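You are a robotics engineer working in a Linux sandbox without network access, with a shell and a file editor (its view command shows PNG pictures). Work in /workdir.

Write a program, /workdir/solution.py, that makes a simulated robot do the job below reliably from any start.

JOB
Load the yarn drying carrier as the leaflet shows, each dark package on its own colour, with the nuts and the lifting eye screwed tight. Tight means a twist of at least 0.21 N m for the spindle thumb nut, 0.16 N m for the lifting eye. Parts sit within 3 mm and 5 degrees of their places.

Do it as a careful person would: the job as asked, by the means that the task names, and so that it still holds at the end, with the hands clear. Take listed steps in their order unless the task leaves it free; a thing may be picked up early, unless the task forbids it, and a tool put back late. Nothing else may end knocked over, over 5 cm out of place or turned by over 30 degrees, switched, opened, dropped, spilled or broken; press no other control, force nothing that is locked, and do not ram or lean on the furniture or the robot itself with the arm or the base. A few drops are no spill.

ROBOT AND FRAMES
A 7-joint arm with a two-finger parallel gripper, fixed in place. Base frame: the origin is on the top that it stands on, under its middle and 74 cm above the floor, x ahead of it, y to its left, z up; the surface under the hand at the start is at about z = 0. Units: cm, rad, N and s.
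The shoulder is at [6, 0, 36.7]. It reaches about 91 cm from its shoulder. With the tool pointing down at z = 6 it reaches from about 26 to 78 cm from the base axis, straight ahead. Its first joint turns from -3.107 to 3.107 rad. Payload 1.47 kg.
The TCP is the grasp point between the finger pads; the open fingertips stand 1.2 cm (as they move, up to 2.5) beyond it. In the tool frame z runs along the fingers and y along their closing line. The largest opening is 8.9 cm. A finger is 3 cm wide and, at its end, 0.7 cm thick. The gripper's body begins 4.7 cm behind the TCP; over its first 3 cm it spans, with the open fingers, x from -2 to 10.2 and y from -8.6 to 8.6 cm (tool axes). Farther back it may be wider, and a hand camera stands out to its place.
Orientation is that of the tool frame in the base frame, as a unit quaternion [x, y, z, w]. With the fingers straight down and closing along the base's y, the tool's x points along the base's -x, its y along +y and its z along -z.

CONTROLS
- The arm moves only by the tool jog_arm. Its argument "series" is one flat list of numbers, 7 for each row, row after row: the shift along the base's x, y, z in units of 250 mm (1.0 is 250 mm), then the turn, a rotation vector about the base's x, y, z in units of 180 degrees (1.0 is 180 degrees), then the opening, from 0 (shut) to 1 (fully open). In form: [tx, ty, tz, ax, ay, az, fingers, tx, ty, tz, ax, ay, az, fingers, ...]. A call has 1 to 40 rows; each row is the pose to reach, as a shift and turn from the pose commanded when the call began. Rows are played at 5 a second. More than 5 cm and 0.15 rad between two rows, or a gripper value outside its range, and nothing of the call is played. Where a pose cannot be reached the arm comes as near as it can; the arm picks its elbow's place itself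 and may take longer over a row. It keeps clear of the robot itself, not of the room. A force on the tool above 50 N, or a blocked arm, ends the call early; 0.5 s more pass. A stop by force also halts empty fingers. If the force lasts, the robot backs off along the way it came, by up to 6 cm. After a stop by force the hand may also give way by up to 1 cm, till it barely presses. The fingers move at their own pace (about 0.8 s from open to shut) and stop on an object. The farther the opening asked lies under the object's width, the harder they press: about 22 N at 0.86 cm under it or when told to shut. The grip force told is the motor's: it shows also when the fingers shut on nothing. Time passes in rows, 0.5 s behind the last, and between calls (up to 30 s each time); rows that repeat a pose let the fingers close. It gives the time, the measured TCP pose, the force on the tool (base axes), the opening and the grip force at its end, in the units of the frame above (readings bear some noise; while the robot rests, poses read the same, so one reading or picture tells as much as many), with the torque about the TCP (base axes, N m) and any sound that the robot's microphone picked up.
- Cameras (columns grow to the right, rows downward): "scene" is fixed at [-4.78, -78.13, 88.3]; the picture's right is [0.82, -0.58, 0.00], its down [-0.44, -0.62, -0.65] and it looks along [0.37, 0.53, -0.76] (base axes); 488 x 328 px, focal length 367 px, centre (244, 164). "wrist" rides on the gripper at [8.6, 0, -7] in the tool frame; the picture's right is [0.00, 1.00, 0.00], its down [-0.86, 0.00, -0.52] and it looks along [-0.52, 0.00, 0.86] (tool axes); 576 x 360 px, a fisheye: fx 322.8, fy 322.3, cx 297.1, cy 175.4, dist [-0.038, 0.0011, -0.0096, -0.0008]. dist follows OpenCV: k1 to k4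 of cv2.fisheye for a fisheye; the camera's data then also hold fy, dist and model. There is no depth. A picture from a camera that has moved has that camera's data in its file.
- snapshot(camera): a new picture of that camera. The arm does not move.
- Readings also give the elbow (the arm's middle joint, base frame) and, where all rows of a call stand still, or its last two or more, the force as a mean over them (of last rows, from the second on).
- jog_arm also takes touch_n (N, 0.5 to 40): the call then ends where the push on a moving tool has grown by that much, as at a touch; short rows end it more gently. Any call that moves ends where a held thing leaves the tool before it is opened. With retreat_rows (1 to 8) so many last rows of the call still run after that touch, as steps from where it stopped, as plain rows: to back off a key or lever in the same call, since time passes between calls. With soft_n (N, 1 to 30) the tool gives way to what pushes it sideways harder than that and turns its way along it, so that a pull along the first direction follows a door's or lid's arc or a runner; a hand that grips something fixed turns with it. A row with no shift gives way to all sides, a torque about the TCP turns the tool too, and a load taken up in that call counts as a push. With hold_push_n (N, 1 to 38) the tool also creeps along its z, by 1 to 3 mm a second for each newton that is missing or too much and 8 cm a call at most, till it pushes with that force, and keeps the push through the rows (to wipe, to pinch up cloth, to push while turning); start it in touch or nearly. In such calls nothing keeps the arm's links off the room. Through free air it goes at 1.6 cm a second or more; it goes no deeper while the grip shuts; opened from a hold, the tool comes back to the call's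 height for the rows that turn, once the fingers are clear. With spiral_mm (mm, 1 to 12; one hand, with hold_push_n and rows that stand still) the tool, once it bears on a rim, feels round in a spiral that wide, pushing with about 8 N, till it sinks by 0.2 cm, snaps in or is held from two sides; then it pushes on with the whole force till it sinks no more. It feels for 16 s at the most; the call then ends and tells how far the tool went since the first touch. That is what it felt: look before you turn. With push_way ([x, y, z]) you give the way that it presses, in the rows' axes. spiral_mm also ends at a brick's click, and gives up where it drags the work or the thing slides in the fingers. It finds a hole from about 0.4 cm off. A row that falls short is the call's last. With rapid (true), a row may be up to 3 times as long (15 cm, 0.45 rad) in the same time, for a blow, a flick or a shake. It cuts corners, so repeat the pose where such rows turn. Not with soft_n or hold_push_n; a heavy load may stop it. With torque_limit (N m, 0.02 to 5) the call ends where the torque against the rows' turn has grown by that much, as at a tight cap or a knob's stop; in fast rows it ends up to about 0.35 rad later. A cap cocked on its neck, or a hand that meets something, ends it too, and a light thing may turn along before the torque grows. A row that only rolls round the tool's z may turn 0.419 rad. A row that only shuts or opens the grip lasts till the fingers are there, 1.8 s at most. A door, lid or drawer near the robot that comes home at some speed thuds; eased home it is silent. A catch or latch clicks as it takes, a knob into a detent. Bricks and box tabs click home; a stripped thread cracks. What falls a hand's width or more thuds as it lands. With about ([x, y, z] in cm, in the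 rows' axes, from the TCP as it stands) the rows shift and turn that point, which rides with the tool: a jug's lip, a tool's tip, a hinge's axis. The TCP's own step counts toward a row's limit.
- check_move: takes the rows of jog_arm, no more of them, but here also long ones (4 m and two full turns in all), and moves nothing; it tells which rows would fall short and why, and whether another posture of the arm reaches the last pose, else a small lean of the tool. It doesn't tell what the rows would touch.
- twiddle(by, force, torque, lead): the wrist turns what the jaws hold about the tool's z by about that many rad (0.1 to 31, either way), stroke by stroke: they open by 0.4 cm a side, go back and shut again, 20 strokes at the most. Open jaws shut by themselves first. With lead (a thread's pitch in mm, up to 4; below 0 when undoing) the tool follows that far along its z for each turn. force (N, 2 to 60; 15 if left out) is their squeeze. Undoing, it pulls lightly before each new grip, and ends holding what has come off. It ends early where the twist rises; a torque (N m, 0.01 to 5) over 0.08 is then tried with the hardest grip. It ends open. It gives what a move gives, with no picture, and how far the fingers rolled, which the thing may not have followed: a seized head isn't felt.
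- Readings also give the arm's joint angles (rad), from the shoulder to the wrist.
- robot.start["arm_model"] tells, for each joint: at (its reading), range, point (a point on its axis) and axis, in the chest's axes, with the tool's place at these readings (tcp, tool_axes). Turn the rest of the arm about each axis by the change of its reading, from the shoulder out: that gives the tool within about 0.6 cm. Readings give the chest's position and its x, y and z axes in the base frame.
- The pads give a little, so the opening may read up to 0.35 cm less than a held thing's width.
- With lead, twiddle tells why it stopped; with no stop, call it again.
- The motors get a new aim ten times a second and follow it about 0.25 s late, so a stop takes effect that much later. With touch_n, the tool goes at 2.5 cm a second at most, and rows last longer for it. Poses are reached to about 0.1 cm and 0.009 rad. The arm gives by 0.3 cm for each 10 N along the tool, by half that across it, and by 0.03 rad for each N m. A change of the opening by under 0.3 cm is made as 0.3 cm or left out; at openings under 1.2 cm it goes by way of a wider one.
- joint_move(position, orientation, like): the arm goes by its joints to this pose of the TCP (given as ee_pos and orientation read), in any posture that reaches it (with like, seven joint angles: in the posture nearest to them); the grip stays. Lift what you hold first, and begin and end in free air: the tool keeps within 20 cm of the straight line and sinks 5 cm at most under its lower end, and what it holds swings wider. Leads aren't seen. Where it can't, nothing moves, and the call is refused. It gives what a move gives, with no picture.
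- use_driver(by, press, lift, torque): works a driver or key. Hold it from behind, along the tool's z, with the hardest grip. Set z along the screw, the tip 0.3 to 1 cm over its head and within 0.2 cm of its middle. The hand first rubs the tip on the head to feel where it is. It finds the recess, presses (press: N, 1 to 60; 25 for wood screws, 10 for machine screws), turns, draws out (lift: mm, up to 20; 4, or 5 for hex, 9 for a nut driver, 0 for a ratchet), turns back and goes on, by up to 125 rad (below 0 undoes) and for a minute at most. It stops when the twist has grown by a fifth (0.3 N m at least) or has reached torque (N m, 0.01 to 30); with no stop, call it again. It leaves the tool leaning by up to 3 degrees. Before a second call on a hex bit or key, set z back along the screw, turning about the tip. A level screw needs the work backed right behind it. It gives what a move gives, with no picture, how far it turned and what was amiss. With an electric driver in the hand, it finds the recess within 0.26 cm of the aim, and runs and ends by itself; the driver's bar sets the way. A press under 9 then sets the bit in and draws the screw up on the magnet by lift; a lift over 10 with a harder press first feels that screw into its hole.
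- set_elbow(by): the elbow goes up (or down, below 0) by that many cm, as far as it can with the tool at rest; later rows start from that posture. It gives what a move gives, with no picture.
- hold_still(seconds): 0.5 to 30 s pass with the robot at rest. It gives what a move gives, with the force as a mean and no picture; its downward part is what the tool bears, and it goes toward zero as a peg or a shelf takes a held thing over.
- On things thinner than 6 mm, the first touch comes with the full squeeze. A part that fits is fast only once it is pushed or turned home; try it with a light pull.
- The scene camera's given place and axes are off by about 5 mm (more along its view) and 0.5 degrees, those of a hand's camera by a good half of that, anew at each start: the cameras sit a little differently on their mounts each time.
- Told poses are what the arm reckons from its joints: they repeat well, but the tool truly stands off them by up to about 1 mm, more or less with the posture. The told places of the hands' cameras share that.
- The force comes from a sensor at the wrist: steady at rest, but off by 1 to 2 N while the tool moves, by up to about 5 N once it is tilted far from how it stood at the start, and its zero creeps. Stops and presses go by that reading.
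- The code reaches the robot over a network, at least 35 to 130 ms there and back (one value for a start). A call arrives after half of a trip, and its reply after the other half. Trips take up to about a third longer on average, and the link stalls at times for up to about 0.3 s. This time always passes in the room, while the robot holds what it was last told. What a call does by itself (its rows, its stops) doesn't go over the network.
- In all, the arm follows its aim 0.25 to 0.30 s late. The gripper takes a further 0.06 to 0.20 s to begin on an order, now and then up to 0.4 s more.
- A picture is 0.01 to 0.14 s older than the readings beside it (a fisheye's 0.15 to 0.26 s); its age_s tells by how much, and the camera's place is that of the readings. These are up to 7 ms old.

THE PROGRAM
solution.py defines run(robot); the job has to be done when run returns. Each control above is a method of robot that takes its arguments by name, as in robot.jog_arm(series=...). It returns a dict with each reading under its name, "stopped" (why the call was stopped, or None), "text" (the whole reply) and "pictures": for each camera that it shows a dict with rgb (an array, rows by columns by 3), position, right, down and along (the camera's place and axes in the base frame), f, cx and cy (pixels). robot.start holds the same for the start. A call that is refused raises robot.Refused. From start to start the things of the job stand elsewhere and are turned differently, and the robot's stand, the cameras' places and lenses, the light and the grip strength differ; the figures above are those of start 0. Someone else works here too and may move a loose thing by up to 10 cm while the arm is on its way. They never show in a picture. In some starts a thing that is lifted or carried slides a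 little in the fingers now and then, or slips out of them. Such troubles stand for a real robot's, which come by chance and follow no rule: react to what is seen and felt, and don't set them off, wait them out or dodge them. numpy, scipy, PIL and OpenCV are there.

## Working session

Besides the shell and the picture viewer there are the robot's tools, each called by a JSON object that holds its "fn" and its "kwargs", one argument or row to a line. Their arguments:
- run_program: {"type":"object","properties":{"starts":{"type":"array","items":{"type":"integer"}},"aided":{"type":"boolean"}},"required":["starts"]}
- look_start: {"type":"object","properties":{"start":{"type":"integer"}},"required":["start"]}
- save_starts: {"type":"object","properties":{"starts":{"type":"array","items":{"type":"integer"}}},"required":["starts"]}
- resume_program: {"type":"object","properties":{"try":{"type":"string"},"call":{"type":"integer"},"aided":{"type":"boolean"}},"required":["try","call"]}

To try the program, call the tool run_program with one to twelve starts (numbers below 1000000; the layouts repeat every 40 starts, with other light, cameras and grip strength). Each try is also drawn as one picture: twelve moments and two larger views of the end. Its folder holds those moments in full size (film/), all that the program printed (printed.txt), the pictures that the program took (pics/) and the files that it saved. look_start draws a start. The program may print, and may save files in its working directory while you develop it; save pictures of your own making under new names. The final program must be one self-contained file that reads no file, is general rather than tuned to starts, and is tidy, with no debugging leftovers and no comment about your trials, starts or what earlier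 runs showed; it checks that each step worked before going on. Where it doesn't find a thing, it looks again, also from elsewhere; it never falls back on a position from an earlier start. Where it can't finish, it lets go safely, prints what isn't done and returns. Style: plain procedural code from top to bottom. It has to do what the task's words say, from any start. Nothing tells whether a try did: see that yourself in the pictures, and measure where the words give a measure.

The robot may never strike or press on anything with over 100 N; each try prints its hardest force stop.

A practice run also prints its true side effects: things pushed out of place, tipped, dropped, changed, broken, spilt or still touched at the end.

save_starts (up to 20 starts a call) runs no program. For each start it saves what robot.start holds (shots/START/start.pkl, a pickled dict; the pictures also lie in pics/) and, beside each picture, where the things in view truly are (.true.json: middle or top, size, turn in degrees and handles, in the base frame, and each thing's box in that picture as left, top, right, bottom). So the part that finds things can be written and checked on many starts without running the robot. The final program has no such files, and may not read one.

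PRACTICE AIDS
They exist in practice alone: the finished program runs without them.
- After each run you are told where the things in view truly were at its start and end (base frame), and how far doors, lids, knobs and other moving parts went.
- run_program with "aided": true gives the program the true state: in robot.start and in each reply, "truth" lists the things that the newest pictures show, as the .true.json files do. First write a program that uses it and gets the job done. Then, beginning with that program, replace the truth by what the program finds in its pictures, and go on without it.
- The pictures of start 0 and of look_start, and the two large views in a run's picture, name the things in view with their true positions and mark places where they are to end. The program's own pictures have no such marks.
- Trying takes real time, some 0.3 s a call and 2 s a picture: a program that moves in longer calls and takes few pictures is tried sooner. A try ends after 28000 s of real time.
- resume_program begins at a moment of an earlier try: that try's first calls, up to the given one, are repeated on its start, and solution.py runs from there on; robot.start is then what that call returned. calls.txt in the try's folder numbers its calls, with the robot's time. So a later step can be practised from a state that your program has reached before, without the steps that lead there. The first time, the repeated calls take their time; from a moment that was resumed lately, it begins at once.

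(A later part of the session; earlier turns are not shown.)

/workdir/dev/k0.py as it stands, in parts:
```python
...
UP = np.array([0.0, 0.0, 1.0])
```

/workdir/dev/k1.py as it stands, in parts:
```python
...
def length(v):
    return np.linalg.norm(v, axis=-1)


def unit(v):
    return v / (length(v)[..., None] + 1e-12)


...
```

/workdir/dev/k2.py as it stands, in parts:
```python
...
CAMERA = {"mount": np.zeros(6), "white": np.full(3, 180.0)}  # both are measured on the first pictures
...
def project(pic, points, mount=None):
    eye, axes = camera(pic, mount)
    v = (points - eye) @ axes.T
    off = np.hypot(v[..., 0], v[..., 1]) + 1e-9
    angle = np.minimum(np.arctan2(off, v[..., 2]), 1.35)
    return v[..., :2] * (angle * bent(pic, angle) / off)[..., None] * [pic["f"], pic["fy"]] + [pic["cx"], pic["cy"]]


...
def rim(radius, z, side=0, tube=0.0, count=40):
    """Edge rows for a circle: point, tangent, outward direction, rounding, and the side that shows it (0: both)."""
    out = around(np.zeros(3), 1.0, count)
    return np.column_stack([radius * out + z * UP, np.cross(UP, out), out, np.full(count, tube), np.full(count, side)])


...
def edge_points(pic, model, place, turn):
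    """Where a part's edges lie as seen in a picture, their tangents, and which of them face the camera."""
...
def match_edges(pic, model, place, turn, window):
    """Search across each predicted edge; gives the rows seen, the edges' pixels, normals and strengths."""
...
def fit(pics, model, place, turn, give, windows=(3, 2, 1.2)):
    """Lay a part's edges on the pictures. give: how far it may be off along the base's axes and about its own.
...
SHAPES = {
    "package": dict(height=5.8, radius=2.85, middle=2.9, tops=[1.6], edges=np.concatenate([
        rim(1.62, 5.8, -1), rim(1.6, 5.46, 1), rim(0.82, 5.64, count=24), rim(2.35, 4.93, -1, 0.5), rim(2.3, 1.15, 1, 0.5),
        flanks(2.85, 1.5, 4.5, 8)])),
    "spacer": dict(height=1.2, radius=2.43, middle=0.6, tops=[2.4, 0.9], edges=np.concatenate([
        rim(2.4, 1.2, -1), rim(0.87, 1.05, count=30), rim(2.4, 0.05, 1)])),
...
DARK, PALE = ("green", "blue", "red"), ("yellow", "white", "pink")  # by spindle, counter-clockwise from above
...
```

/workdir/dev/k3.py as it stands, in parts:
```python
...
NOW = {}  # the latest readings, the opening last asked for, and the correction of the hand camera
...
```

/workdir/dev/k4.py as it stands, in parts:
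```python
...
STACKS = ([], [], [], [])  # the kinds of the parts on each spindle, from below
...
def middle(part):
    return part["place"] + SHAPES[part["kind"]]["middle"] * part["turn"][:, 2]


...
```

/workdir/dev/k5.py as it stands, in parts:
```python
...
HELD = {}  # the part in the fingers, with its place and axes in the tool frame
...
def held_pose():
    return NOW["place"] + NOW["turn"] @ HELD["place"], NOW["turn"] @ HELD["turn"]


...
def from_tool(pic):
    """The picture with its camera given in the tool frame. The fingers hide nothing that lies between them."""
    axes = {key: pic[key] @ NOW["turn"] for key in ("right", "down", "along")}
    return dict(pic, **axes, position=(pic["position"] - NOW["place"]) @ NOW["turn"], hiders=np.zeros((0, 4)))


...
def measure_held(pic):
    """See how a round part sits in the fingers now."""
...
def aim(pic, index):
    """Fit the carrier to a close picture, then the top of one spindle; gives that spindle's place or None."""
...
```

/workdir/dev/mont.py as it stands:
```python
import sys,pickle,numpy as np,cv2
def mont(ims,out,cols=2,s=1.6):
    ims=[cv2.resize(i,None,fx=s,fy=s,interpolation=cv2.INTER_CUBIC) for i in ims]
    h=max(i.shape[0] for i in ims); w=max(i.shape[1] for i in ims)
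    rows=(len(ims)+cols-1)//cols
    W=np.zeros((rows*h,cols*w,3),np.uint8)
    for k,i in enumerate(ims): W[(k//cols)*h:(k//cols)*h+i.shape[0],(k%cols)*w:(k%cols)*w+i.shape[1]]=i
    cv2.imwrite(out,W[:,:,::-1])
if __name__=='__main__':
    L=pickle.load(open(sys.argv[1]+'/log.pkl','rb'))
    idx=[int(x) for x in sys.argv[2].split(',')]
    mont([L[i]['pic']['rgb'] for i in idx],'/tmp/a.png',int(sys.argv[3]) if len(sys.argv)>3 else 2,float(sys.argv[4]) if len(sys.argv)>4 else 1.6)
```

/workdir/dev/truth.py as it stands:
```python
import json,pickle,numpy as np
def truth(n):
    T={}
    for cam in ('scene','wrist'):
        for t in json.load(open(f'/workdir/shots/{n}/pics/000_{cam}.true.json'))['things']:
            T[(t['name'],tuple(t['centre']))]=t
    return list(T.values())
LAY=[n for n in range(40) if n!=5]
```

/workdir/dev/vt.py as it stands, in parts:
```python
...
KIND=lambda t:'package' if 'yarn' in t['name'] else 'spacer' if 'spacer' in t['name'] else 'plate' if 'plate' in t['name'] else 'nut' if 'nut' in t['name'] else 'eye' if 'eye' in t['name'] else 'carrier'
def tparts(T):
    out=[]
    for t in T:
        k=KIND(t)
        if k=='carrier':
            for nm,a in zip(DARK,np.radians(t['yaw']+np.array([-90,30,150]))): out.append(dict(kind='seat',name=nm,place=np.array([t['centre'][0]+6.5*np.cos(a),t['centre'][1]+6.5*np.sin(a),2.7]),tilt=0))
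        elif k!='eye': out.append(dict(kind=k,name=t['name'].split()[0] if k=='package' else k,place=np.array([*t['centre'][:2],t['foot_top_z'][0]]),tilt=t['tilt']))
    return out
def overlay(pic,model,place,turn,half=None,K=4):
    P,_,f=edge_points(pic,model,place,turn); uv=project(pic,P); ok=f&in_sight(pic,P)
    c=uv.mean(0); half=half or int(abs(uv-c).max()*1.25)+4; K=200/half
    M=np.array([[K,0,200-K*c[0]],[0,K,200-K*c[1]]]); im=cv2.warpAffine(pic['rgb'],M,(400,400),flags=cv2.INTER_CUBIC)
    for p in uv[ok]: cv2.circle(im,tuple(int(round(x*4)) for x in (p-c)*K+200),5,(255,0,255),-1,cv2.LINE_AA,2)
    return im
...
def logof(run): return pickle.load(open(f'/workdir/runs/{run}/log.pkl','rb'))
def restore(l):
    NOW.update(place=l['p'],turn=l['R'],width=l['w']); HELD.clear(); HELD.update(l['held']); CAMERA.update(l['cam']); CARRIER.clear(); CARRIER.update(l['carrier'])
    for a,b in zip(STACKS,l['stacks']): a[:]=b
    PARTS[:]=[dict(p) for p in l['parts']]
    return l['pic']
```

View /workdir/pics/a.png

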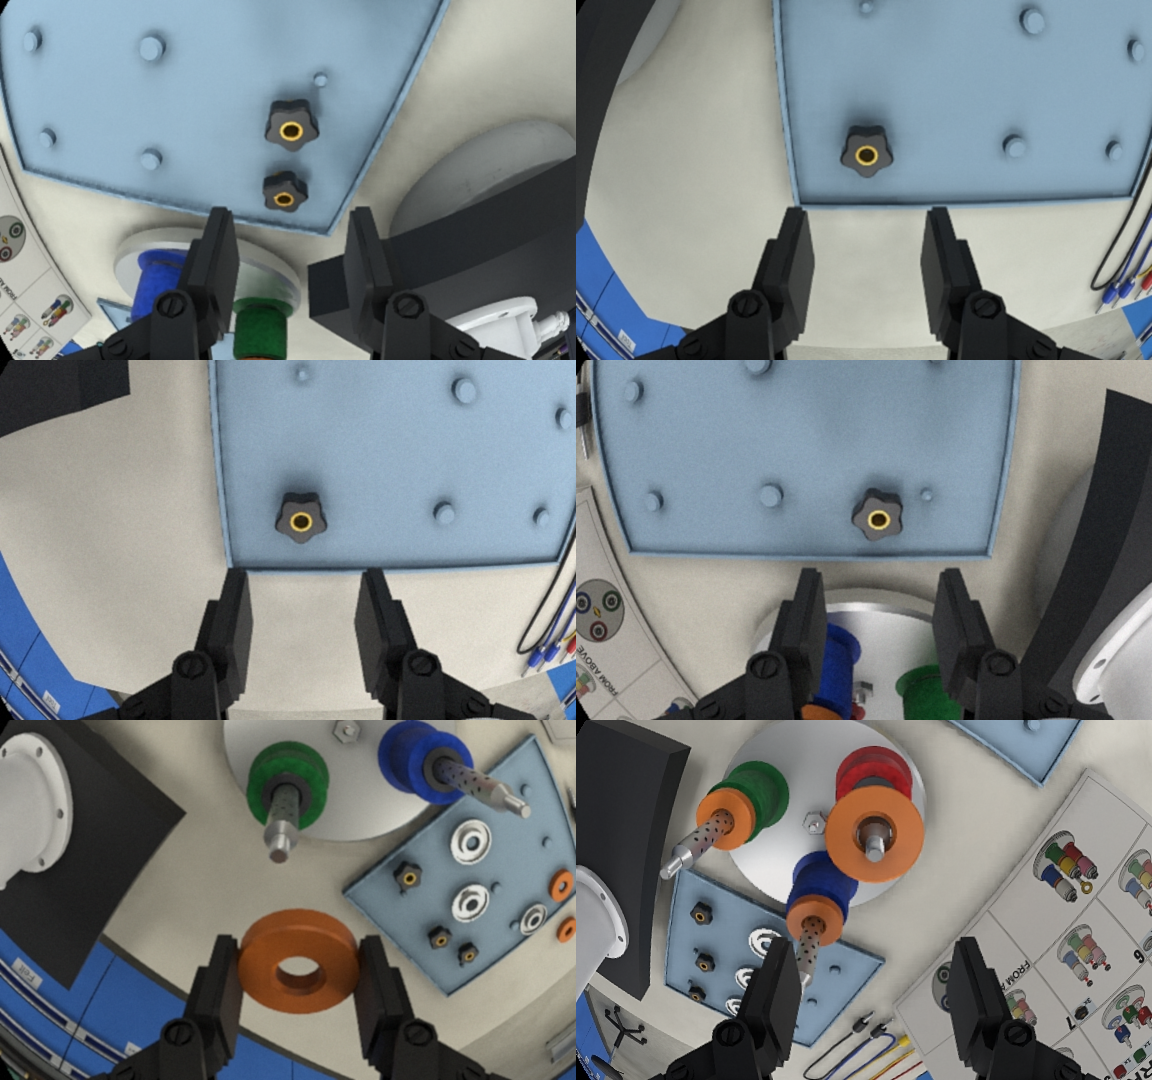

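```bash
cd /workdir; cat > dev/t1.py <<'E'
from vt import *
rows=[]
for s in (0,41,3,48,10,12,54,15):
    L=logof(f'018_start{s}')
    for i,l in enumerate(L):
        if not l['held'] or l['w']<1 or l['p'][2]>31: continue
        pic=restore(l); T=l['truth']; kind=HELD['kind']
        tp=[t for t in T if KIND(t)==kind and length(np.array(t['centre'])-middle(dict(HELD,place=held_pose()[0],turn=held_pose()[1])))<2]
        if not tp: continue
        tc=np.array(tp[0]['centre']); seats=[p for p in tparts(T) if p['kind']=='seat']
        if not seats: continue
        idx=sum(map(len,STACKS))%3; ts=seats[idx]['place']*[1,1,0]
        R=NOW['turn']; H=dict(HELD); cen=lambda: NOW['place']+R@middle(HELD)
        a=cen()-tc; measure_held(from_tool(pic)); b=cen()-tc
        HELD.update(H); sh=SHAPES[kind]
        pl,_,q=fit([from_tool(pic)],sh['edges'],HELD['place'],HELD['turn'],[.3,.2,.02,0,0,0],(8,5,3,1.5)); HELD['place']=pl; c=cen()-tc
        tg=aim(pic,idx); e=(tg-ts) if tg is not None else np.full(3,np.nan)
        ax=np.array([unit(R[:,0]*[1,1,0]),R[:,1],UP])
        rows.append((s,kind,ax@a,ax@b,ax@c,ax@e,q,tp[0]['tilt']))
for k in ('package','spacer','plate','nut'):
    r=[x for x in rows if x[1]==k]; print(k,len(r),'q',np.mean([x[6] for x in r]).round(2),'tilt',[x[7] for x in r])
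    for j,n in((2,'prior'),(3,'free'),(4,'fixz'),(5,'spindle')):
        v=np.array([x[j] for x in r]); d=v-np.array([x[5] for x in r])
        print('  ',n,'mean',np.nanmean(v,0),'sd',np.nanstd(v,0),'| rel mean',np.nanmean(d,0)[:2],'sd',np.nanstd(d,0)[:2],'max',np.nanmax(abs(d),0)[:2])
E
cd dev; python3 t1.py; cd ..; for s in 0 41 3 48 10 12 54 15; do awk -v s=$s '/> do_step/{k=$4} /> slip_on/{on=1} on&&/touch_n/&&/STOP/{print s,k,$0} /> seated/{on=0}' runs/018_start$s/trace.txt | cut -c1-110; done
```

```text
package 45 q 0.47 tilt [0, 0, 3, 1, 3, 3, 0, 0, 3, 1, 0, 0, 0, 3, 1, 1, 0, 0, 0, 0, 0, 0, 0, 0, 0, 4, 1, 1, 0, 0, 0, 2, 0, 0, 3, 0, 0, 3, 0, 0, 0, 0, 0, 0, 0]
   prior mean [-0.03  0.02  0.01] sd [0.12 0.05 0.09] | rel mean [-0.04 -0.01] sd [0.14 0.08] max [0.44 0.19]
   free mean [0.23 0.07 0.28] sd [0.1  0.07 0.07] | rel mean [0.22 0.04] sd [0.09 0.06] max [0.37 0.13]
   fixz mean [-0.11  0.06  0.02] sd [0.18 0.07 0.09] | rel mean [-0.12  0.04] sd [0.17 0.06] max [0.59 0.13]
   spindle mean [ 0.02  0.03 -0.  ] sd [0.11 0.08 0.  ] | rel mean [0. 0.] sd [0. 0.] max [0. 0.]
spacer 25 q 0.74 tilt [1, 0, 0, 0, 0, 0, 0, 0, 0, 0, 0, 0, 0, 0, 1, 0, 0, 0, 0, 0, 0, 0, 0, 0, 0]
   prior mean [ 0.   -0.01 -0.02] sd [0.08 0.04 0.06] | rel mean [-0.08 -0.03] sd [0.09 0.09] max [0.22 0.17]
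   free mean [-0.19  0.06 -0.15] sd [0.08 0.06 0.06] | rel mean [-0.27  0.03] sd [0.07 0.06] max [0.4  0.15]
   fixz mean [-0.05  0.06 -0.03] sd [0.13 0.06 0.06] | rel mean [-0.15  0.04] sd [0.09 0.06] max [0.28 0.15]
   spindle mean [0.08 0.03 0.  ] sd [0.08 0.07 0.  ] | rel mean [0. 0.] sd [0. 0.] max [0. 0.]
plate 17 q 0.47 tilt [0, 0, 0, 0, 0, 0, 0, 0, 0, 0, 0, 0, 0, 0, 0, 0, 0]
   prior mean [ 0.01  0.01 -0.01] sd [0.07 0.04 0.03] | rel mean [-0.03 -0.05] sd [0.08 0.07] max [0.18 0.2 ]
   free mean [0.22 0.06 0.31] sd [0.06 0.08 0.05] | rel mean [0.18 0.  ] sd [0.08 0.05] max [0.33 0.1 ]
   fixz mean [-0.06  0.06  0.  ] sd [0.08 0.1  0.03] | rel mean [-0.1  0. ] sd [0.08 0.06] max [0.21 0.13]
   spindle mean [ 0.04  0.05 -0.  ] sd [0.09 0.08 0.  ] | rel mean [0. 0.] sd [0. 0.] max [0. 0.]
nut 6 q 0.82 tilt [0, 1, 1, 0, 0, 1]
   prior mean [-0.11 -0.02 -0.02] sd [0.13 0.03 0.01] | rel mean [-0.13 -0.07] sd [0.14 0.05] max [0.37 0.14]
   free mean [-0.25  0.06 -0.08] sd [0.12 0.06 0.05] | rel mean [-0.27  0.01] sd [0.13 0.04] max [0.45 0.08]
   fixz mean [-0.17  0.06 -0.02] sd [0.1  0.06 0.01] | rel mean [-0.19  0.01] sd [0.06 0.04] max [0.29 0.08]
   spindle mean [ 0.02  0.05 -0.  ] sd [0.1  0.07 0.  ] | rel mean [0. 0.] sd [0. 0.] max [0. 0.]
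0 package    #106 jog_arm {'touch_n': 7} p [ 30.27 -11.7   21.59] w 5.67 F [-0.2, -0.3, -0.3] T [0.03, 0.0, -0
0 package    #107 jog_arm {'touch_n': 8.5} p [ 30.23 -11.77  21.37] w 5.67 F [-2.3, -1.8, 0.3] T [-0.04, 0.12,
0 package    #108 jog_arm {'touch_n': 10} p [ 30.16 -11.88  16.92] w 5.67 F [-2.9, -3.7, -0.4] T [0.01, 0.03, 
0 spacer     #140 jog_arm {'touch_n': 3} p [  8.75 -31.07   2.6 ] w 4.64 F [-0.1, -0.2, 0.6] T [0.02, -0.02, -
0 spacer     #141 jog_arm {'touch_n': 4.5} p [  8.75 -31.06   2.6 ] w 4.64 F [0.0, 0.1, 0.7] T [0.03, 0.0, -0.
0 spacer     #142 jog_arm {'touch_n': 6} p [  8.7  -31.11   2.59] w 4.64 F [-0.2, -0.1, 1.1] T [0.05, 0.01, -0
0 spacer    #207 jog_arm {'touch_n': 7} p [ 20.34 -17.3   17.99] w 4.83 F [-1.7, -2.3, 0.5] T [-0.04, 0.08, -0
0 spacer    #208 jog_arm {'touch_n': 8.5} p [ 20.31 -17.29  15.49] w 4.83 F [-0.6, -0.6, -0.1] T [0.01, 0.07, 
0 spacer    #232 jog_arm {'touch_n': 7} p [ 30.13 -23.19  18.62] w 4.81 F [0.4, -0.2, -0.2] T [0.07, 0.04, -0.
0 spacer    #233 jog_arm {'touch_n': 8.5} p [ 30.13 -23.12  17.88] w 4.64 F [0.7, 0.2, -0.4] T [0.06, 0.0, -0.
0 spacer    #234 jog_arm {'touch_n': 10} p [ 30.11 -23.14  17.68] w 4.64 F [0.0, 0.7, 1.5] T [0.07, 0.02, -0.0
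0 spacer    #352 jog_arm {'touch_n': 7} p [ 29.98 -22.96  16.5 ] w 4.72 F [-0.9, -2.4, -0.3] T [-0.08, 0.04, 0
41 package    #59 jog_arm {'touch_n': 7} p [19.81 18.82 21.77] w 5.53 F [1.3, -0.4, 0.2] T [-0.06, -0.04, 0.0]
41 package    #60 jog_arm {'touch_n': 8.5} p [19.81 18.73 21.58] w 5.53 F [0.6, 0.1, -0.1] T [-0.06, 0.0, 0.01
41 package    #61 jog_arm {'touch_n': 10} p [19.89 18.77 21.54] w 5.53 F [0.6, -0.7, 0.2] T [-0.03, 0.01, 0.0]
41 package    #86 jog_arm {'touch_n': 7} p [30.32 13.87 21.61] w 5.57 F [0.2, 0.0, -0.2] T [-0.01, 0.05, -0.01
41 package    #87 jog_arm {'touch_n': 8.5} p [30.36 13.9  21.51] w 5.57 F [-1.3, -0.5, 0.4] T [-0.01, 0.17, -0
41 package    #88 jog_arm {'touch_n': 10} p [30.43 13.95 21.51] w 5.53 F [-0.4, -0.2, 0.7] T [-0.04, 0.09, 0.0
41 package    #112 jog_arm {'touch_n': 7} p [29.28 25.23 21.37] w 5.64 F [-2.4, -1.2, 1.3] T [-0.12, 0.18, -0.
41 package    #113 jog_arm {'touch_n': 8.5} p [29.26 25.21 21.33] w 5.64 F [-1.1, -0.7, 0.2] T [-0.07, 0.07, -
41 package    #114 jog_arm {'touch_n': 10} p [29.41 25.11 15.1 ] w 5.6 F [-0.1, -0.9, 0.3] T [-0.05, 0.08, 0.0
41 spacer    #162 jog_arm {'touch_n': 7} p [30.12 13.5  17.19] w 4.88 F [2.9, 0.1, 0.0] T [-0.01, -0.01, -0.01
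41 spacer    #163 jog_arm {'touch_n': 8.5} p [30.12 13.54 15.18] w 4.88 F [1.0, -0.6, 0.4] T [0.03, 0.03, -0.0
41 spacer    #186 jog_arm {'touch_n': 7} p [29.24 25.06 18.65] w 4.88 F [-0.2, -0.1, 0.1] T [0.03, -0.02, 0.0]
41 spacer    #187 jog_arm {'touch_n': 8.5} p [29.22 25.01 18.07] w 4.88 F [0.9, -1.3, 0.5] T [-0.03, 0.03, 0.0
41 spacer    #188 jog_arm {'touch_n': 10} p [29.22 25.03 17.93] w 4.85 F [-0.2, 0.5, 0.2] T [-0.01, 0.06, -0.0
3 package    #63 jog_arm {'touch_n': 7} p [18.93 19.25 21.47] w 5.52 F [-0.3, -1.6, -0.4] T [-0.11, 0.0, 0.01]
3 package    #87 jog_arm {'touch_n': 7} p [29.21 14.33 18.45] w 5.6 F [-1.4, 1.7, -0.7] T [0.07, 0.03, 0.01] S
3 package    #88 jog_arm {'touch_n': 8.5} p [29.18 14.34 16.96] w 5.6 F [-2.6, 5.3, -2.4] T [0.06, -0.02, 0.02
3 package    #89 jog_arm {'touch_n': 10} p [29.22 14.34 14.56] w 5.6 F [-2.4, 5.4, -2.5] T [0.2, 0.01, 0.01] S
3 package    #114 jog_arm {'touch_n': 7} p [28.43 25.64 21.23] w 5.52 F [-2.5, 0.9, -1.4] T [0.05, 0.11, 0.01]
3 spacer    #141 jog_arm {'touch_n': 7} p [19.   19.06 18.51] w 4.68 F [-2.8, 1.8, -0.4] T [0.04, 0.05, 0.01] 
3 spacer    #165 jog_arm {'touch_n': 7} p [29.21 14.3  18.38] w 4.68 F [-1.6, 2.1, -0.6] T [0.11, 0.03, 0.01] 
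3 spacer    #188 jog_arm {'touch_n': 7} p [28.47 25.63 18.3 ] w 4.88 F [-0.2, -0.1, -0.3] T [0.01, -0.05, 0.01
3 spacer    #189 jog_arm {'touch_n': 8.5} p [28.35 25.66 17.72] w 4.88 F [-2.3, 0.4, 0.0] T [0.06, -0.01, 0.01
3 package    #213 jog_arm {'touch_n': 7} p [18.96 19.3  15.48] w 5.64 F [-0.5, -0.4, 0.6] T [0.06, -0.06, 0.02
3 package    #236 jog_arm {'touch_n': 7} p [29.35 14.39 19.43] w 5.68 F [-3.4, 2.1, 0.2] T [0.1, 0.0, 0.0] STO
3 package    #237 jog_arm {'touch_n': 8.5} p [29.28 14.4  17.78] w 5.68 F [-2.7, 3.1, -1.4] T [0.02, 0.02, 0.0
3 package    #238 jog_arm {'touch_n': 10} p [29.29 14.43 17.54] w 5.68 F [-3.1, 3.1, -1.0] T [0.02, -0.04, 0.0
3 package    #261 jog_arm {'touch_n': 7} p [28.15 25.66 15.42] w 5.6 F [-3.2, 1.5, 0.9] T [0.02, -0.07, 0.02] 
3 plate    #285 jog_arm {'touch_n': 7} p [19.   19.3  18.28] w 5.2 F [-0.3, -0.6, 0.2] T [0.0, -0.02, 0.01] ST
3 plate    #286 jog_arm {'touch_n': 8.5} p [19.02 19.31 18.28] w 5.2 F [-0.8, -0.6, 0.8] T [-0.08, -0.07, 0.0]
3 plate    #309 jog_arm {'touch_n': 7} p [29.31 14.46 18.22] w 5.04 F [-0.5, -0.2, 0.2] T [0.03, -0.03, 0.0] S
3 plate    #337 jog_arm {'touch_n': 7} p [28.22 25.74 18.52] w 5.04 F [-1.2, 1.0, -0.4] T [-0.01, -0.02, 0.0] 
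3 plate    #338 jog_arm {'touch_n': 8.5} p [28.24 25.71 18.55] w 5.04 F [-3.0, 0.7, -0.2] T [0.04, -0.02, 0.0]
3 plate    #339 jog_arm {'touch_n': 10} p [28.18 25.75 18.41] w 5.04 F [-4.2, 1.0, 1.1] T [0.07, 0.02, 0.02] S
48 package    #84 jog_arm {'touch_n': 7} p [29.86 17.97 21.58] w 5.7 F [1.0, -1.2, -0.5] T [-0.05, 0.0, 0.01] 
48 package    #85 jog_arm {'touch_n': 8.5} p [29.9  17.89 19.48] w 5.7 F [1.4, -5.1, 0.3] T [-0.15, -0.04, 0.0
48 package    #109 jog_arm {'touch_n': 7} p [31.19 29.07 21.39] w 5.7 F [-1.2, -2.0, -0.9] T [-0.11, 0.01, 0.0
48 package    #110 jog_arm {'touch_n': 8.5} p [31.16 29.07 14.82] w 5.7 F [0.7, -3.9, -1.6] T [0.03, 0.02, 0.0
48 package    #111 jog_arm {'touch_n': 10} p [31.16 29.04 14.13] w 5.7 F [-0.5, -1.7, 0.1] T [0.0, 0.0, 0.0] S
48 spacer    #156 jog_arm {'touch_n': 7} p [30.08 17.52 18.69] w 4.88 F [-0.1, 0.0, 0.1] T [0.01, -0.01, 0.0] 
48 spacer    #157 jog_arm {'touch_n': 8.5} p [30.1  17.48 18.4 ] w 4.88 F [0.0, -0.7, -0.6] T [0.1, 0.0, 0.0] 
48 spacer    #158 jog_arm {'touch_n': 10} p [29.99 17.57 17.74] w 4.85 F [-1.9, 1.5, -0.4] T [0.08, 0.04, 0.0]
48 spacer    #180 jog_arm {'touch_n': 7} p [31.46 28.83 18.67] w 4.88 F [0.3, -0.5, 0.0] T [0.07, 0.04, 0.0] S
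48 spacer    #181 jog_arm {'touch_n': 8.5} p [31.45 28.81 18.23] w 4.88 F [0.2, -0.5, -0.2] T [0.07, 0.03, 0.0
48 spacer    #182 jog_arm {'touch_n': 10} p [31.38 28.81 17.8 ] w 4.88 F [-1.5, 0.8, -0.2] T [0.03, 0.02, -0.0
48 package    #205 jog_arm {'touch_n': 7} p [20.85 24.66 21.54] w 5.59 F [-0.1, -1.2, -0.7] T [0.05, 0.04, 0.0
48 package    #206 jog_arm {'touch_n': 8.5} p [20.87 24.76 21.54] w 5.59 F [0.4, -0.3, -0.5] T [0.04, 0.06, 0.
48 package    #207 jog_arm {'touch_n': 10} p [20.87 24.48 17.08] w 5.59 F [1.6, -3.5, -1.2] T [0.09, 0.04, 0.0
48 package    #229 jog_arm {'touch_n': 7} p [29.88 17.69 17.5 ] w 5.7 F [4.1, -1.1, -0.9] T [0.05, -0.02, 0.0]
48 package    #253 jog_arm {'touch_n': 7} p [31.47 28.61 21.62] w 5.51 F [-0.3, -0.3, -0.1] T [0.06, 0.08, 0.0
48 package    #254 jog_arm {'touch_n': 8.5} p [31.52 28.71 21.54] w 5.51 F [-1.3, 0.6, 1.0] T [0.15, 0.13, 0.0
48 package    #255 jog_arm {'touch_n': 10} p [31.22 28.8  15.48] w 5.51 F [-0.3, 0.3, 0.2] T [0.06, 0.09, 0.01
48 plate    #281 jog_arm {'touch_n': 7} p [21.09 24.39 18.39] w 5.03 F [0.5, -0.8, 0.8] T [0.08, 0.11, 0.0] ST
48 plate    #282 jog_arm {'touch_n': 8.5} p [21.1  24.39 18.38] w 5.03 F [0.1, -1.3, 1.3] T [0.09, 0.11, 0.0] 
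48 plate    #283 jog_arm {'touch_n': 10} p [21.1  24.38 18.39] w 5.03 F [0.1, -1.2, 0.9] T [0.08, 0.11, 0.0] S
48 plate    #679 jog_arm {'touch_n': 7} p [29.75 17.76 18.24] w 5.29 F [0.8, -0.8, 0.9] T [0.07, 0.09, 0.01] S
10 package    #92 jog_arm {'touch_n': 7} p [28.43  8.03 21.49] w 5.6 F [1.4, -1.7, 0.2] T [-0.11, -0.07, 0.0] 
10 package    #93 jog_arm {'touch_n': 8.5} p [28.51  7.94 16.31] w 5.6 F [0.9, -1.2, -0.5] T [-0.01, -0.01, -0
10 package    #117 jog_arm {'touch_n': 7} p [28.42 19.18 21.54] w 5.56 F [-0.2, 0.0, -0.7] T [0.0, -0.02, 0.01
10 package    #118 jog_arm {'touch_n': 8.5} p [28.26 19.12 16.19] w 5.56 F [-4.3, 1.4, 0.7] T [0.06, 0.02, 0.0
10 spacer    #171 jog_arm {'touch_n': 7} p [28.54  7.86 18.48] w 4.88 F [-0.1, 0.0, -0.1] T [0.01, 0.0, 0.01] 
10 spacer    #195 jog_arm {'touch_n': 7} p [28.18 19.14 18.59] w 4.64 F [-1.5, 0.2, 0.6] T [0.04, 0.01, 0.02] 
10 spacer    #196 jog_arm {'touch_n': 8.5} p [28.2  19.17 18.59] w 4.64 F [-2.3, 0.1, 2.4] T [0.05, 0.08, 0.01
10 spacer    #197 jog_arm {'touch_n': 10} p [28.17 19.17 18.52] w 4.64 F [-2.4, 0.4, 0.6] T [0.04, 0.07, 0.01]
10 package    #226 jog_arm {'touch_n': 7} p [18.54 13.22 15.4 ] w 5.64 F [0.0, -0.5, 0.6] T [-0.01, 0.08, 0.01
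10 package    #227 jog_arm {'touch_n': 8.5} p [18.54 13.23 15.4 ] w 5.64 F [-0.2, -0.2, 0.4] T [-0.06, 0.06, 0
10 package    #254 jog_arm {'touch_n': 7} p [28.54  8.08 21.44] w 5.68 F [-0.1, -1.9, 0.2] T [-0.11, 0.03, 0.0
10 package    #255 jog_arm {'touch_n': 8.5} p [28.59  7.93 16.45] w 5.68 F [0.1, -0.4, 0.0] T [0.01, 0.03, 0.0
10 package    #256 jog_arm {'touch_n': 10} p [28.59  7.93 15.39] w 5.68 F [1.3, -3.8, 1.2] T [0.05, 0.04, 0.02
10 package    #283 jog_arm {'touch_n': 7} p [28.1  19.07 21.49] w 5.68 F [-1.3, 2.3, 0.2] T [0.13, 0.09, 0.01]
10 package    #284 jog_arm {'touch_n': 8.5} p [28.1  19.05 21.47] w 5.68 F [-1.5, 2.6, 0.4] T [0.11, 0.11, 0.0
10 plate    #369 jog_arm {'touch_n': 7} p [18.75 13.17 18.46] w 5.04 F [-1.6, -0.8, -0.4] T [0.01, 0.01, 0.01]
10 plate    #370 jog_arm {'touch_n': 8.5} p [18.78 13.19 18.49] w 5.04 F [-1.8, -0.4, 0.2] T [0.0, 0.04, 0.01]
10 plate    #371 jog_arm {'touch_n': 10} p [18.71 13.16 18.16] w 5.04 F [-5.7, 1.3, 1.1] T [0.05, 0.04, 0.01] 
10 plate    #395 jog_arm {'touch_n': 7} p [28.58  8.16 18.35] w 5.24 F [-0.7, -0.8, 0.8] T [0.07, -0.01, 0.02]
10 plate    #396 jog_arm {'touch_n': 8.5} p [28.56  8.17 18.34] w 5.24 F [-0.7, -0.9, 0.5] T [0.02, -0.01, 0.0
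10 plate    #397 jog_arm {'touch_n': 10} p [28.55  8.19 18.33] w 5.2 F [-0.7, -0.9, 0.5] T [0.03, -0.01, 0.02]
10 plate    #428 jog_arm {'touch_n': 7} p [28.06 19.18 18.21] w 5.28 F [-0.4, -0.7, 0.6] T [0.01, -0.04, 0.02]
10 plate    #429 jog_arm {'touch_n': 8.5} p [28.05 19.17 18.21] w 5.28 F [-0.1, -0.7, 0.6] T [0.0, -0.06, 0.03
12 package    #63 jog_arm {'touch_n': 7} p [26.02 -0.34 17.53] w 5.52 F [-0.1, -4.0, -1.6] T [-0.09, -0.05, 0.
12 package    #88 jog_arm {'touch_n': 7} p [ 28.92 -11.43  21.46] w 5.52 F [-2.6, 0.0, -1.4] T [-0.07, 0.12, 0
12 package    #89 jog_arm {'touch_n': 8.5} p [ 28.87 -11.39  17.23] w 5.52 F [-3.9, -0.4, -1.6] T [-0.07, 0.09
12 package    #90 jog_arm {'touch_n': 10} p [ 28.9  -11.45  15.19] w 5.52 F [-0.6, 0.1, -0.8] T [-0.04, -0.03,
12 spacer    #185 jog_arm {'touch_n': 7} p [36.85 -3.35 18.45] w 4.88 F [0.1, -3.1, -1.2] T [-0.11, -0.05, -0.
12 package    #212 jog_arm {'touch_n': 7} p [25.96 -0.52 21.44] w 5.52 F [-1.2, -2.2, -1.5] T [-0.18, 0.1, -0.
12 package    #236 jog_arm {'touch_n': 7} p [ 28.88 -11.62  15.28] w 5.69 F [-0.6, 1.0, 0.1] T [-0.01, 0.0, 0.
12 package    #260 jog_arm {'touch_n': 7} p [36.83 -3.58 15.42] w 5.59 F [0.1, 4.0, 0.5] T [-0.09, 0.01, 0.0] 
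12 plate    #313 jog_arm {'touch_n': 7} p [ 28.93 -11.33  18.3 ] w 5.28 F [-0.1, 0.4, 0.2] T [-0.03, 0.01, 0.0
54 package    #59 jog_arm {'touch_n': 7} p [35.26 -8.43 21.63] w 5.52 F [-0.5, -1.7, 0.6] T [-0.09, 0.04, 0.0]
54 package    #60 jog_arm {'touch_n': 8.5} p [35.25 -8.43 21.63] w 5.52 F [-0.8, -0.8, 0.6] T [-0.04, 0.03, -0
54 package    #61 jog_arm {'touch_n': 10} p [35.23 -8.45 21.54] w 5.52 F [-1.4, -2.4, 0.7] T [-0.16, 0.1, -0.0
54 package    #63 jog_arm {'touch_n': 10} p [35.02 -8.71 17.01] w 5.52 F [0.2, 1.4, -2.6] T [-0.27, 0.16, 0.0]
54 package    #64 jog_arm {'touch_n': 11.5} p [35.03 -8.74 16.87] w 5.52 F [0.7, 1.3, -2.8] T [-0.27, 0.2, 0.0
54 package    #65 jog_arm {'touch_n': 13} p [35.08 -8.76 15.64] w 5.52 F [-0.4, 0.8, -1.7] T [-0.1, 0.08, -0.0
54 package    #88 jog_arm {'touch_n': 7} p [45.74 -4.32 21.61] w 5.59 F [-0.9, -0.5, 0.1] T [-0.08, 0.07, -0.0
54 package    #89 jog_arm {'touch_n': 8.5} p [45.63 -4.35 21.41] w 5.59 F [-2.3, -0.6, 0.3] T [-0.07, 0.14, -0
54 package    #90 jog_arm {'touch_n': 10} p [45.73 -4.36 21.48] w 5.59 F [-2.2, 0.1, 0.9] T [-0.03, 0.13, -0.0
54 package    #92 jog_arm {'touch_n': 10} p [45.54 -4.48 17.2 ] w 5.57 F [0.9, -0.1, -0.9] T [0.0, 0.22, -0.01
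54 package    #93 jog_arm {'touch_n': 11.5} p [45.51 -4.49 17.01] w 5.57 F [2.8, -0.3, -3.3] T [-0.01, 0.25, 0
54 package    #117 jog_arm {'touch_n': 7} p [36.74  2.75 21.55] w 5.47 F [0.8, -0.5, 0.4] T [-0.09, -0.05, 0.0
54 package    #118 jog_arm {'touch_n': 8.5} p [36.77  2.72 21.51] w 5.47 F [0.0, -2.1, -0.2] T [-0.16, 0.01, -
54 package    #119 jog_arm {'touch_n': 10} p [36.76  2.71 21.47] w 5.47 F [0.4, -2.1, -0.2] T [-0.15, -0.01, -
54 spacer    #143 jog_arm {'touch_n': 7} p [35.   -8.86 18.43] w 4.87 F [1.8, 2.0, -0.3] T [-0.01, -0.03, -0.0
54 spacer    #144 jog_arm {'touch_n': 8.5} p [35.01 -8.84 14.75] w 4.87 F [3.4, 4.3, -0.9] T [0.04, -0.05, 0.0
54 spacer    #167 jog_arm {'touch_n': 7} p [45.76 -4.88 18.67] w 4.87 F [0.1, 0.2, -0.3] T [-0.04, 0.0, -0.01]
54 package    #237 jog_arm {'touch_n': 7} p [45.4  -4.81 15.41] w 5.59 F [0.2, 0.6, 0.6] T [0.11, 0.15, -0.01]
54 package    #261 jog_arm {'touch_n': 7} p [36.87  2.33 15.45] w 5.64 F [-0.3, 3.3, 0.4] T [0.05, -0.03, -0.0
54 plate    #349 jog_arm {'touch_n': 7} p [35.12 -8.74 18.25] w 5.28 F [0.0, 0.0, 0.0] T [0.0, -0.03, -0.01] S
54 plate    #373 jog_arm {'touch_n': 7} p [45.69 -4.65 18.22] w 5.04 F [-0.7, 0.0, 0.2] T [-0.01, -0.05, -0.01
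15 package    #58 jog_arm {'touch_n': 7} p [42.65 17.76 21.53] w 5.55 F [-1.3, -1.9, 0.0] T [-0.04, 0.07, 0.0]
15 package    #59 jog_arm {'touch_n': 8.5} p [42.71 17.85 21.57] w 5.55 F [-0.5, -0.8, 0.4] T [0.04, 0.02, -0.
15 package    #83 jog_arm {'touch_n': 7} p [47.41  7.48 21.68] w 5.55 F [0.3, -0.3, -0.5] T [0.03, 0.07, 0.02]
15 package    #84 jog_arm {'touch_n': 8.5} p [47.42  7.48 21.54] w 5.55 F [-0.5, -0.7, 0.3] T [0.02, 0.11, 0.0
15 package    #198 jog_arm {'touch_n': 7} p [42.52 17.7  21.61] w 5.67 F [1.5, -1.2, 0.8] T [-0.03, -0.04, 0.0
15 package    #225 jog_arm {'touch_n': 7} p [46.68  7.13 15.23] w 5.67 F [0.8, -0.7, 1.2] T [0.04, 0.19, 0.07]
15 plate    #329 jog_arm {'touch_n': 7} p [53.82 16.6  18.21] w 5.19 F [1.3, 2.1, 0.0] T [0.06, 0.05, 0.01] ST
```

```bash
cd /workdir; cat > dev/t1.py <<'E'
from vt import *
ims={}
for s in (3,12,15):
    L=logof(f'018_start{s}'); got=set()
    for i,l in enumerate(L):
        if not l['held'] or l['w']<1 or l['p'][2]>31: continue
        pic=restore(l); k=HELD['kind']
        if k in got or HELD['name'] in DARK[:2]: continue
        got.add(k); ims.setdefault(k,[]).append(overlay(from_tool(pic),SHAPES[k]['edges'],HELD['place'],HELD['turn']))
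rows=[np.hstack((v+[v[0]*0]*3)[:3]) for v in ims.values()]
im=np.vstack(rows); cv2.imwrite('/workdir/pics/a.png',cv2.resize(im,None,fx=.85,fy=.85,interpolation=cv2.INTER_AREA)[...,::-1])
E
cd dev; python3 t1.py
```

```text
(no output)
```

View /workdir/pics/a.png

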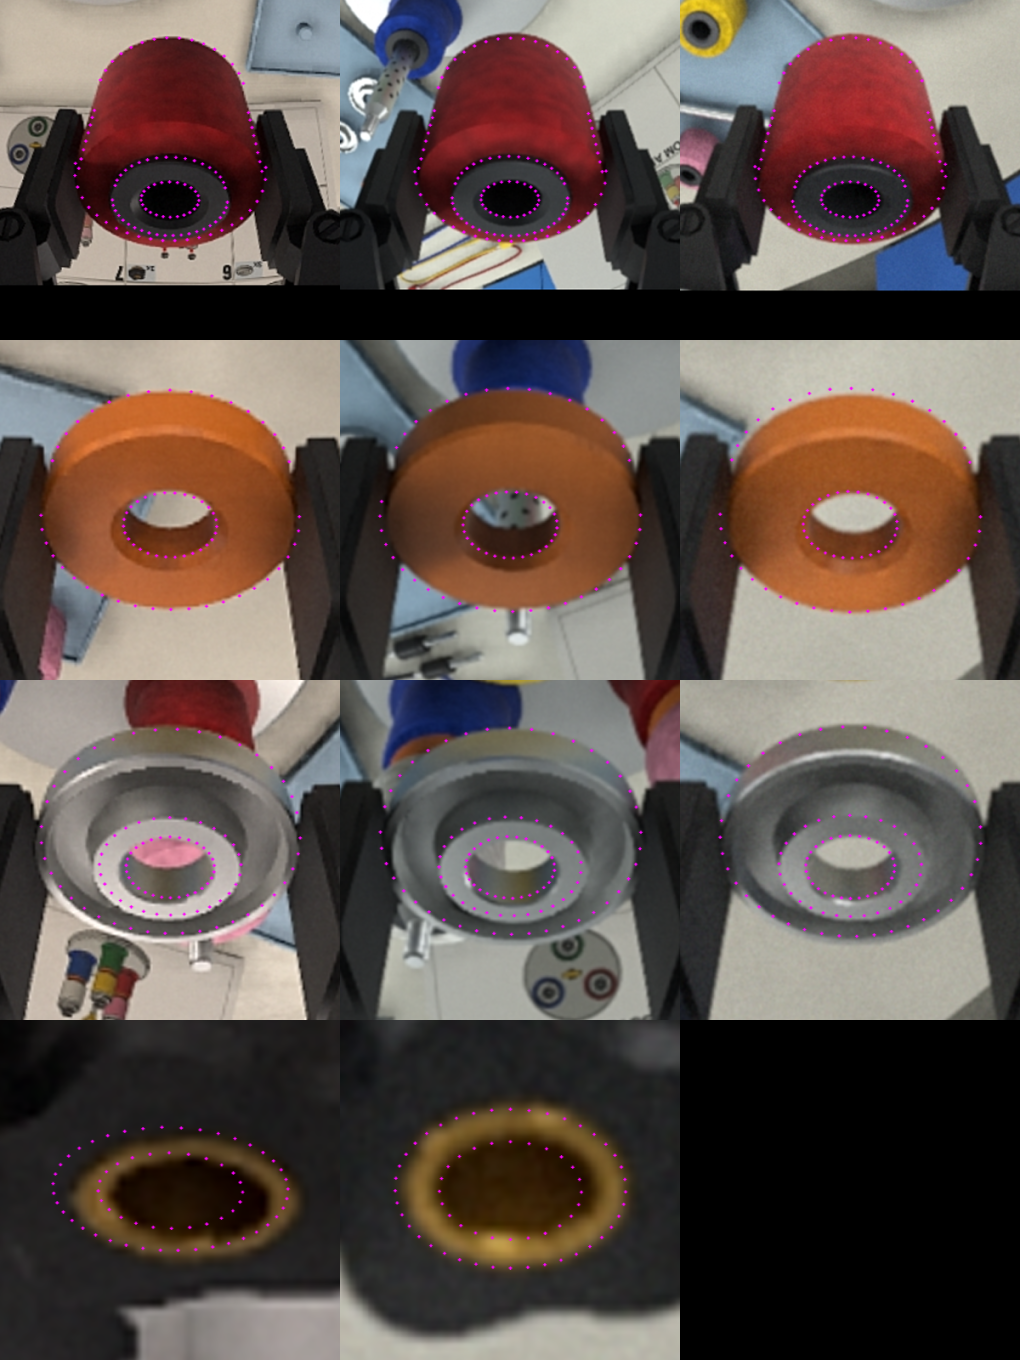

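```bash
cd /workdir; cat > dev/t1.py <<'E'
from vt import *
D={}
for s in (0,41,3,48,10,12,54,15):
    L=logof(f'018_start{s}'); zs=[]
    for i,l in enumerate(L):
        if not l['held'] or l['w']<1 or l['p'][2]>31: continue
        pic=restore(l); T=l['truth']; kind=HELD['kind']; c=NOW['place']+NOW['turn']@middle(HELD)
        tp=[t for t in T if KIND(t)==kind and length(np.array(t['centre'])-c)<2]
        if not tp: continue
        zs.append('%s%+.2f/%d'%(kind[:2],tp[0]['centre'][2]-c[2],tp[0]['tilt']))
        if tp[0]['tilt']==0: D.setdefault(kind,[]).append((from_tool(pic),HELD['place'].copy(),HELD['turn'].copy(),CAMERA['mount'].copy(),CAMERA['white'].copy()))
    print(s,*zs)
pickle.dump(D,open('/workdir/dev/held.pkl','wb'))
# per-rim radius/height residuals
parts={'package':[(1.62,5.8,-1,0),(1.6,5.46,1,0),(.82,5.64,0,0),(2.35,4.93,-1,.5),(2.3,1.15,1,.5)],'spacer':[(2.4,1.2,-1,0),(.87,1.05,0,0),(2.4,.05,1,0)],'plate':[(2.3,.57,-1,.3),(1.36,1.2,0,0),(.85,1.16,0,0),(2.3,.3,1,.3)],'nut':[(.65,1.7,0,0),(.4,1.7,0,0)]}
for k,rs in parts.items():
    for r,z,side,tube in rs:
        for win in (5,3,2,2):
            A=[];b=[];W=[]
            for pic,pl,tu,m,w in D[k]:
                CAMERA.update(mount=m,white=w); mod=rim(r,z,side,tube)
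                rows,px,nm,st=match_edges(pic,mod,pl,tu,win)
                f=lambda r,z:((project(pic,edge_points(pic,rim(r,z,side,tube)[rows],pl,tu)[0])-px)*nm).sum(1)
                m0=f(r,z); A.append(np.stack([(f(r+.01,z)-m0)/.01,(f(r,z+.01)-m0)/.01],1)); b.append(m0); W.append(st/(1+(m0/win)**2)**2)
            A,b,W=map(np.concatenate,(A,b,W)); d=-np.linalg.solve(A.T*W@A+np.eye(2)*50,A.T*W@b); r+=d[0]; z+=d[1]
        print(k,side,tube,'%.3f %.3f'%(r,z),'rms %.2f w %.2f'%(np.sqrt((W*b*b).sum()/W.sum()),W.mean()))
E
cd dev; python3 t1.py
```

```text
0 pa+0.05/0 pa+0.01/0 pa+0.04/3 sp-0.18/1 sp+0.01/0 sp-0.00/0 sp-0.04/0
41 pa+0.03/1 pa+0.11/3 pa+0.03/3 sp-0.04/0 sp+0.04/0 sp+0.07/0
3 pa-0.04/0 pa+0.03/0 pa+0.11/3 pa-0.28/1 sp-0.02/0 sp+0.17/0 sp+0.03/0 pa+0.02/0 pa-0.05/0 pa-0.07/0 pl-0.00/0 pl+0.04/0 pl+0.06/0 nu+0.04/0
48 pa+0.09/3 pa-0.27/1 pa-0.07/1 pa-0.05/0 sp+0.02/0 sp+0.03/0 sp+0.04/0 pa-0.04/0 pa-0.05/0 pa-0.06/0 pl-0.02/0 pl-0.00/0
10 pa+0.01/0 pa-0.01/0 pa-0.04/0 sp+0.10/0 sp+0.04/1 sp+0.09/0 pa+0.10/0 pa+0.07/0 pa+0.01/4 pa-0.30/1 pl+0.04/0 pl-0.02/0 pl-0.01/0 nu+0.02/1 nu+0.00/1
12 pa-0.02/1 pa+0.05/0 pa-0.07/0 sp+0.00/0 sp-0.01/0 sp-0.01/0 pa-0.06/0 pa+0.20/2 pa+0.00/0 pl-0.01/0 pl-0.01/0 pl-0.02/0
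54 pa-0.00/0 pa+0.05/3 pa-0.04/0 sp-0.01/0 sp+0.02/0 sp+0.03/0 pa-0.05/0 pa+0.06/3 pa-0.00/0 pl+0.04/0 pl-0.02/0 pl+0.05/0 nu+0.02/0
15 pa+0.01/0 pa+0.03/0 pa+0.04/0 sp+0.03/0 sp+0.08/0 sp+0.03/0 pa+0.02/0 pa-0.05/0 pa+0.01/0 pl-0.03/0 pl-0.03/0 pl+0.07/0 nu+0.02/0 nu+0.02/1
package -1 0 1.658 5.876 rms 1.03 w 0.54
package 1 0 1.603 5.484 rms 1.01 w 0.55
package 0 0 0.838 5.707 rms 1.09 w 0.51
package -1 0.5 2.290 5.097 rms 1.06 w 0.53
package 1 0.5 2.264 0.823 rms 0.97 w 0.58
spacer -1 0 2.327 1.289 rms 1.06 w 0.54
spacer 0 0 0.865 1.111 rms 1.06 w 0.52
spacer 1 0 2.433 0.292 rms 1.04 w 0.53
plate -1 0.3 2.243 0.751 rms 0.97 w 0.58
plate 0 0 1.402 1.325 rms 1.07 w 0.49
plate 0 0 0.890 1.295 rms 1.09 w 0.50
plate 1 0.3 2.308 0.257 rms 1.10 w 0.49
nut 0 0 0.576 1.730 rms 0.92 w 0.64
nut 0 0 0.428 1.653 rms 0.72 w 0.73
```

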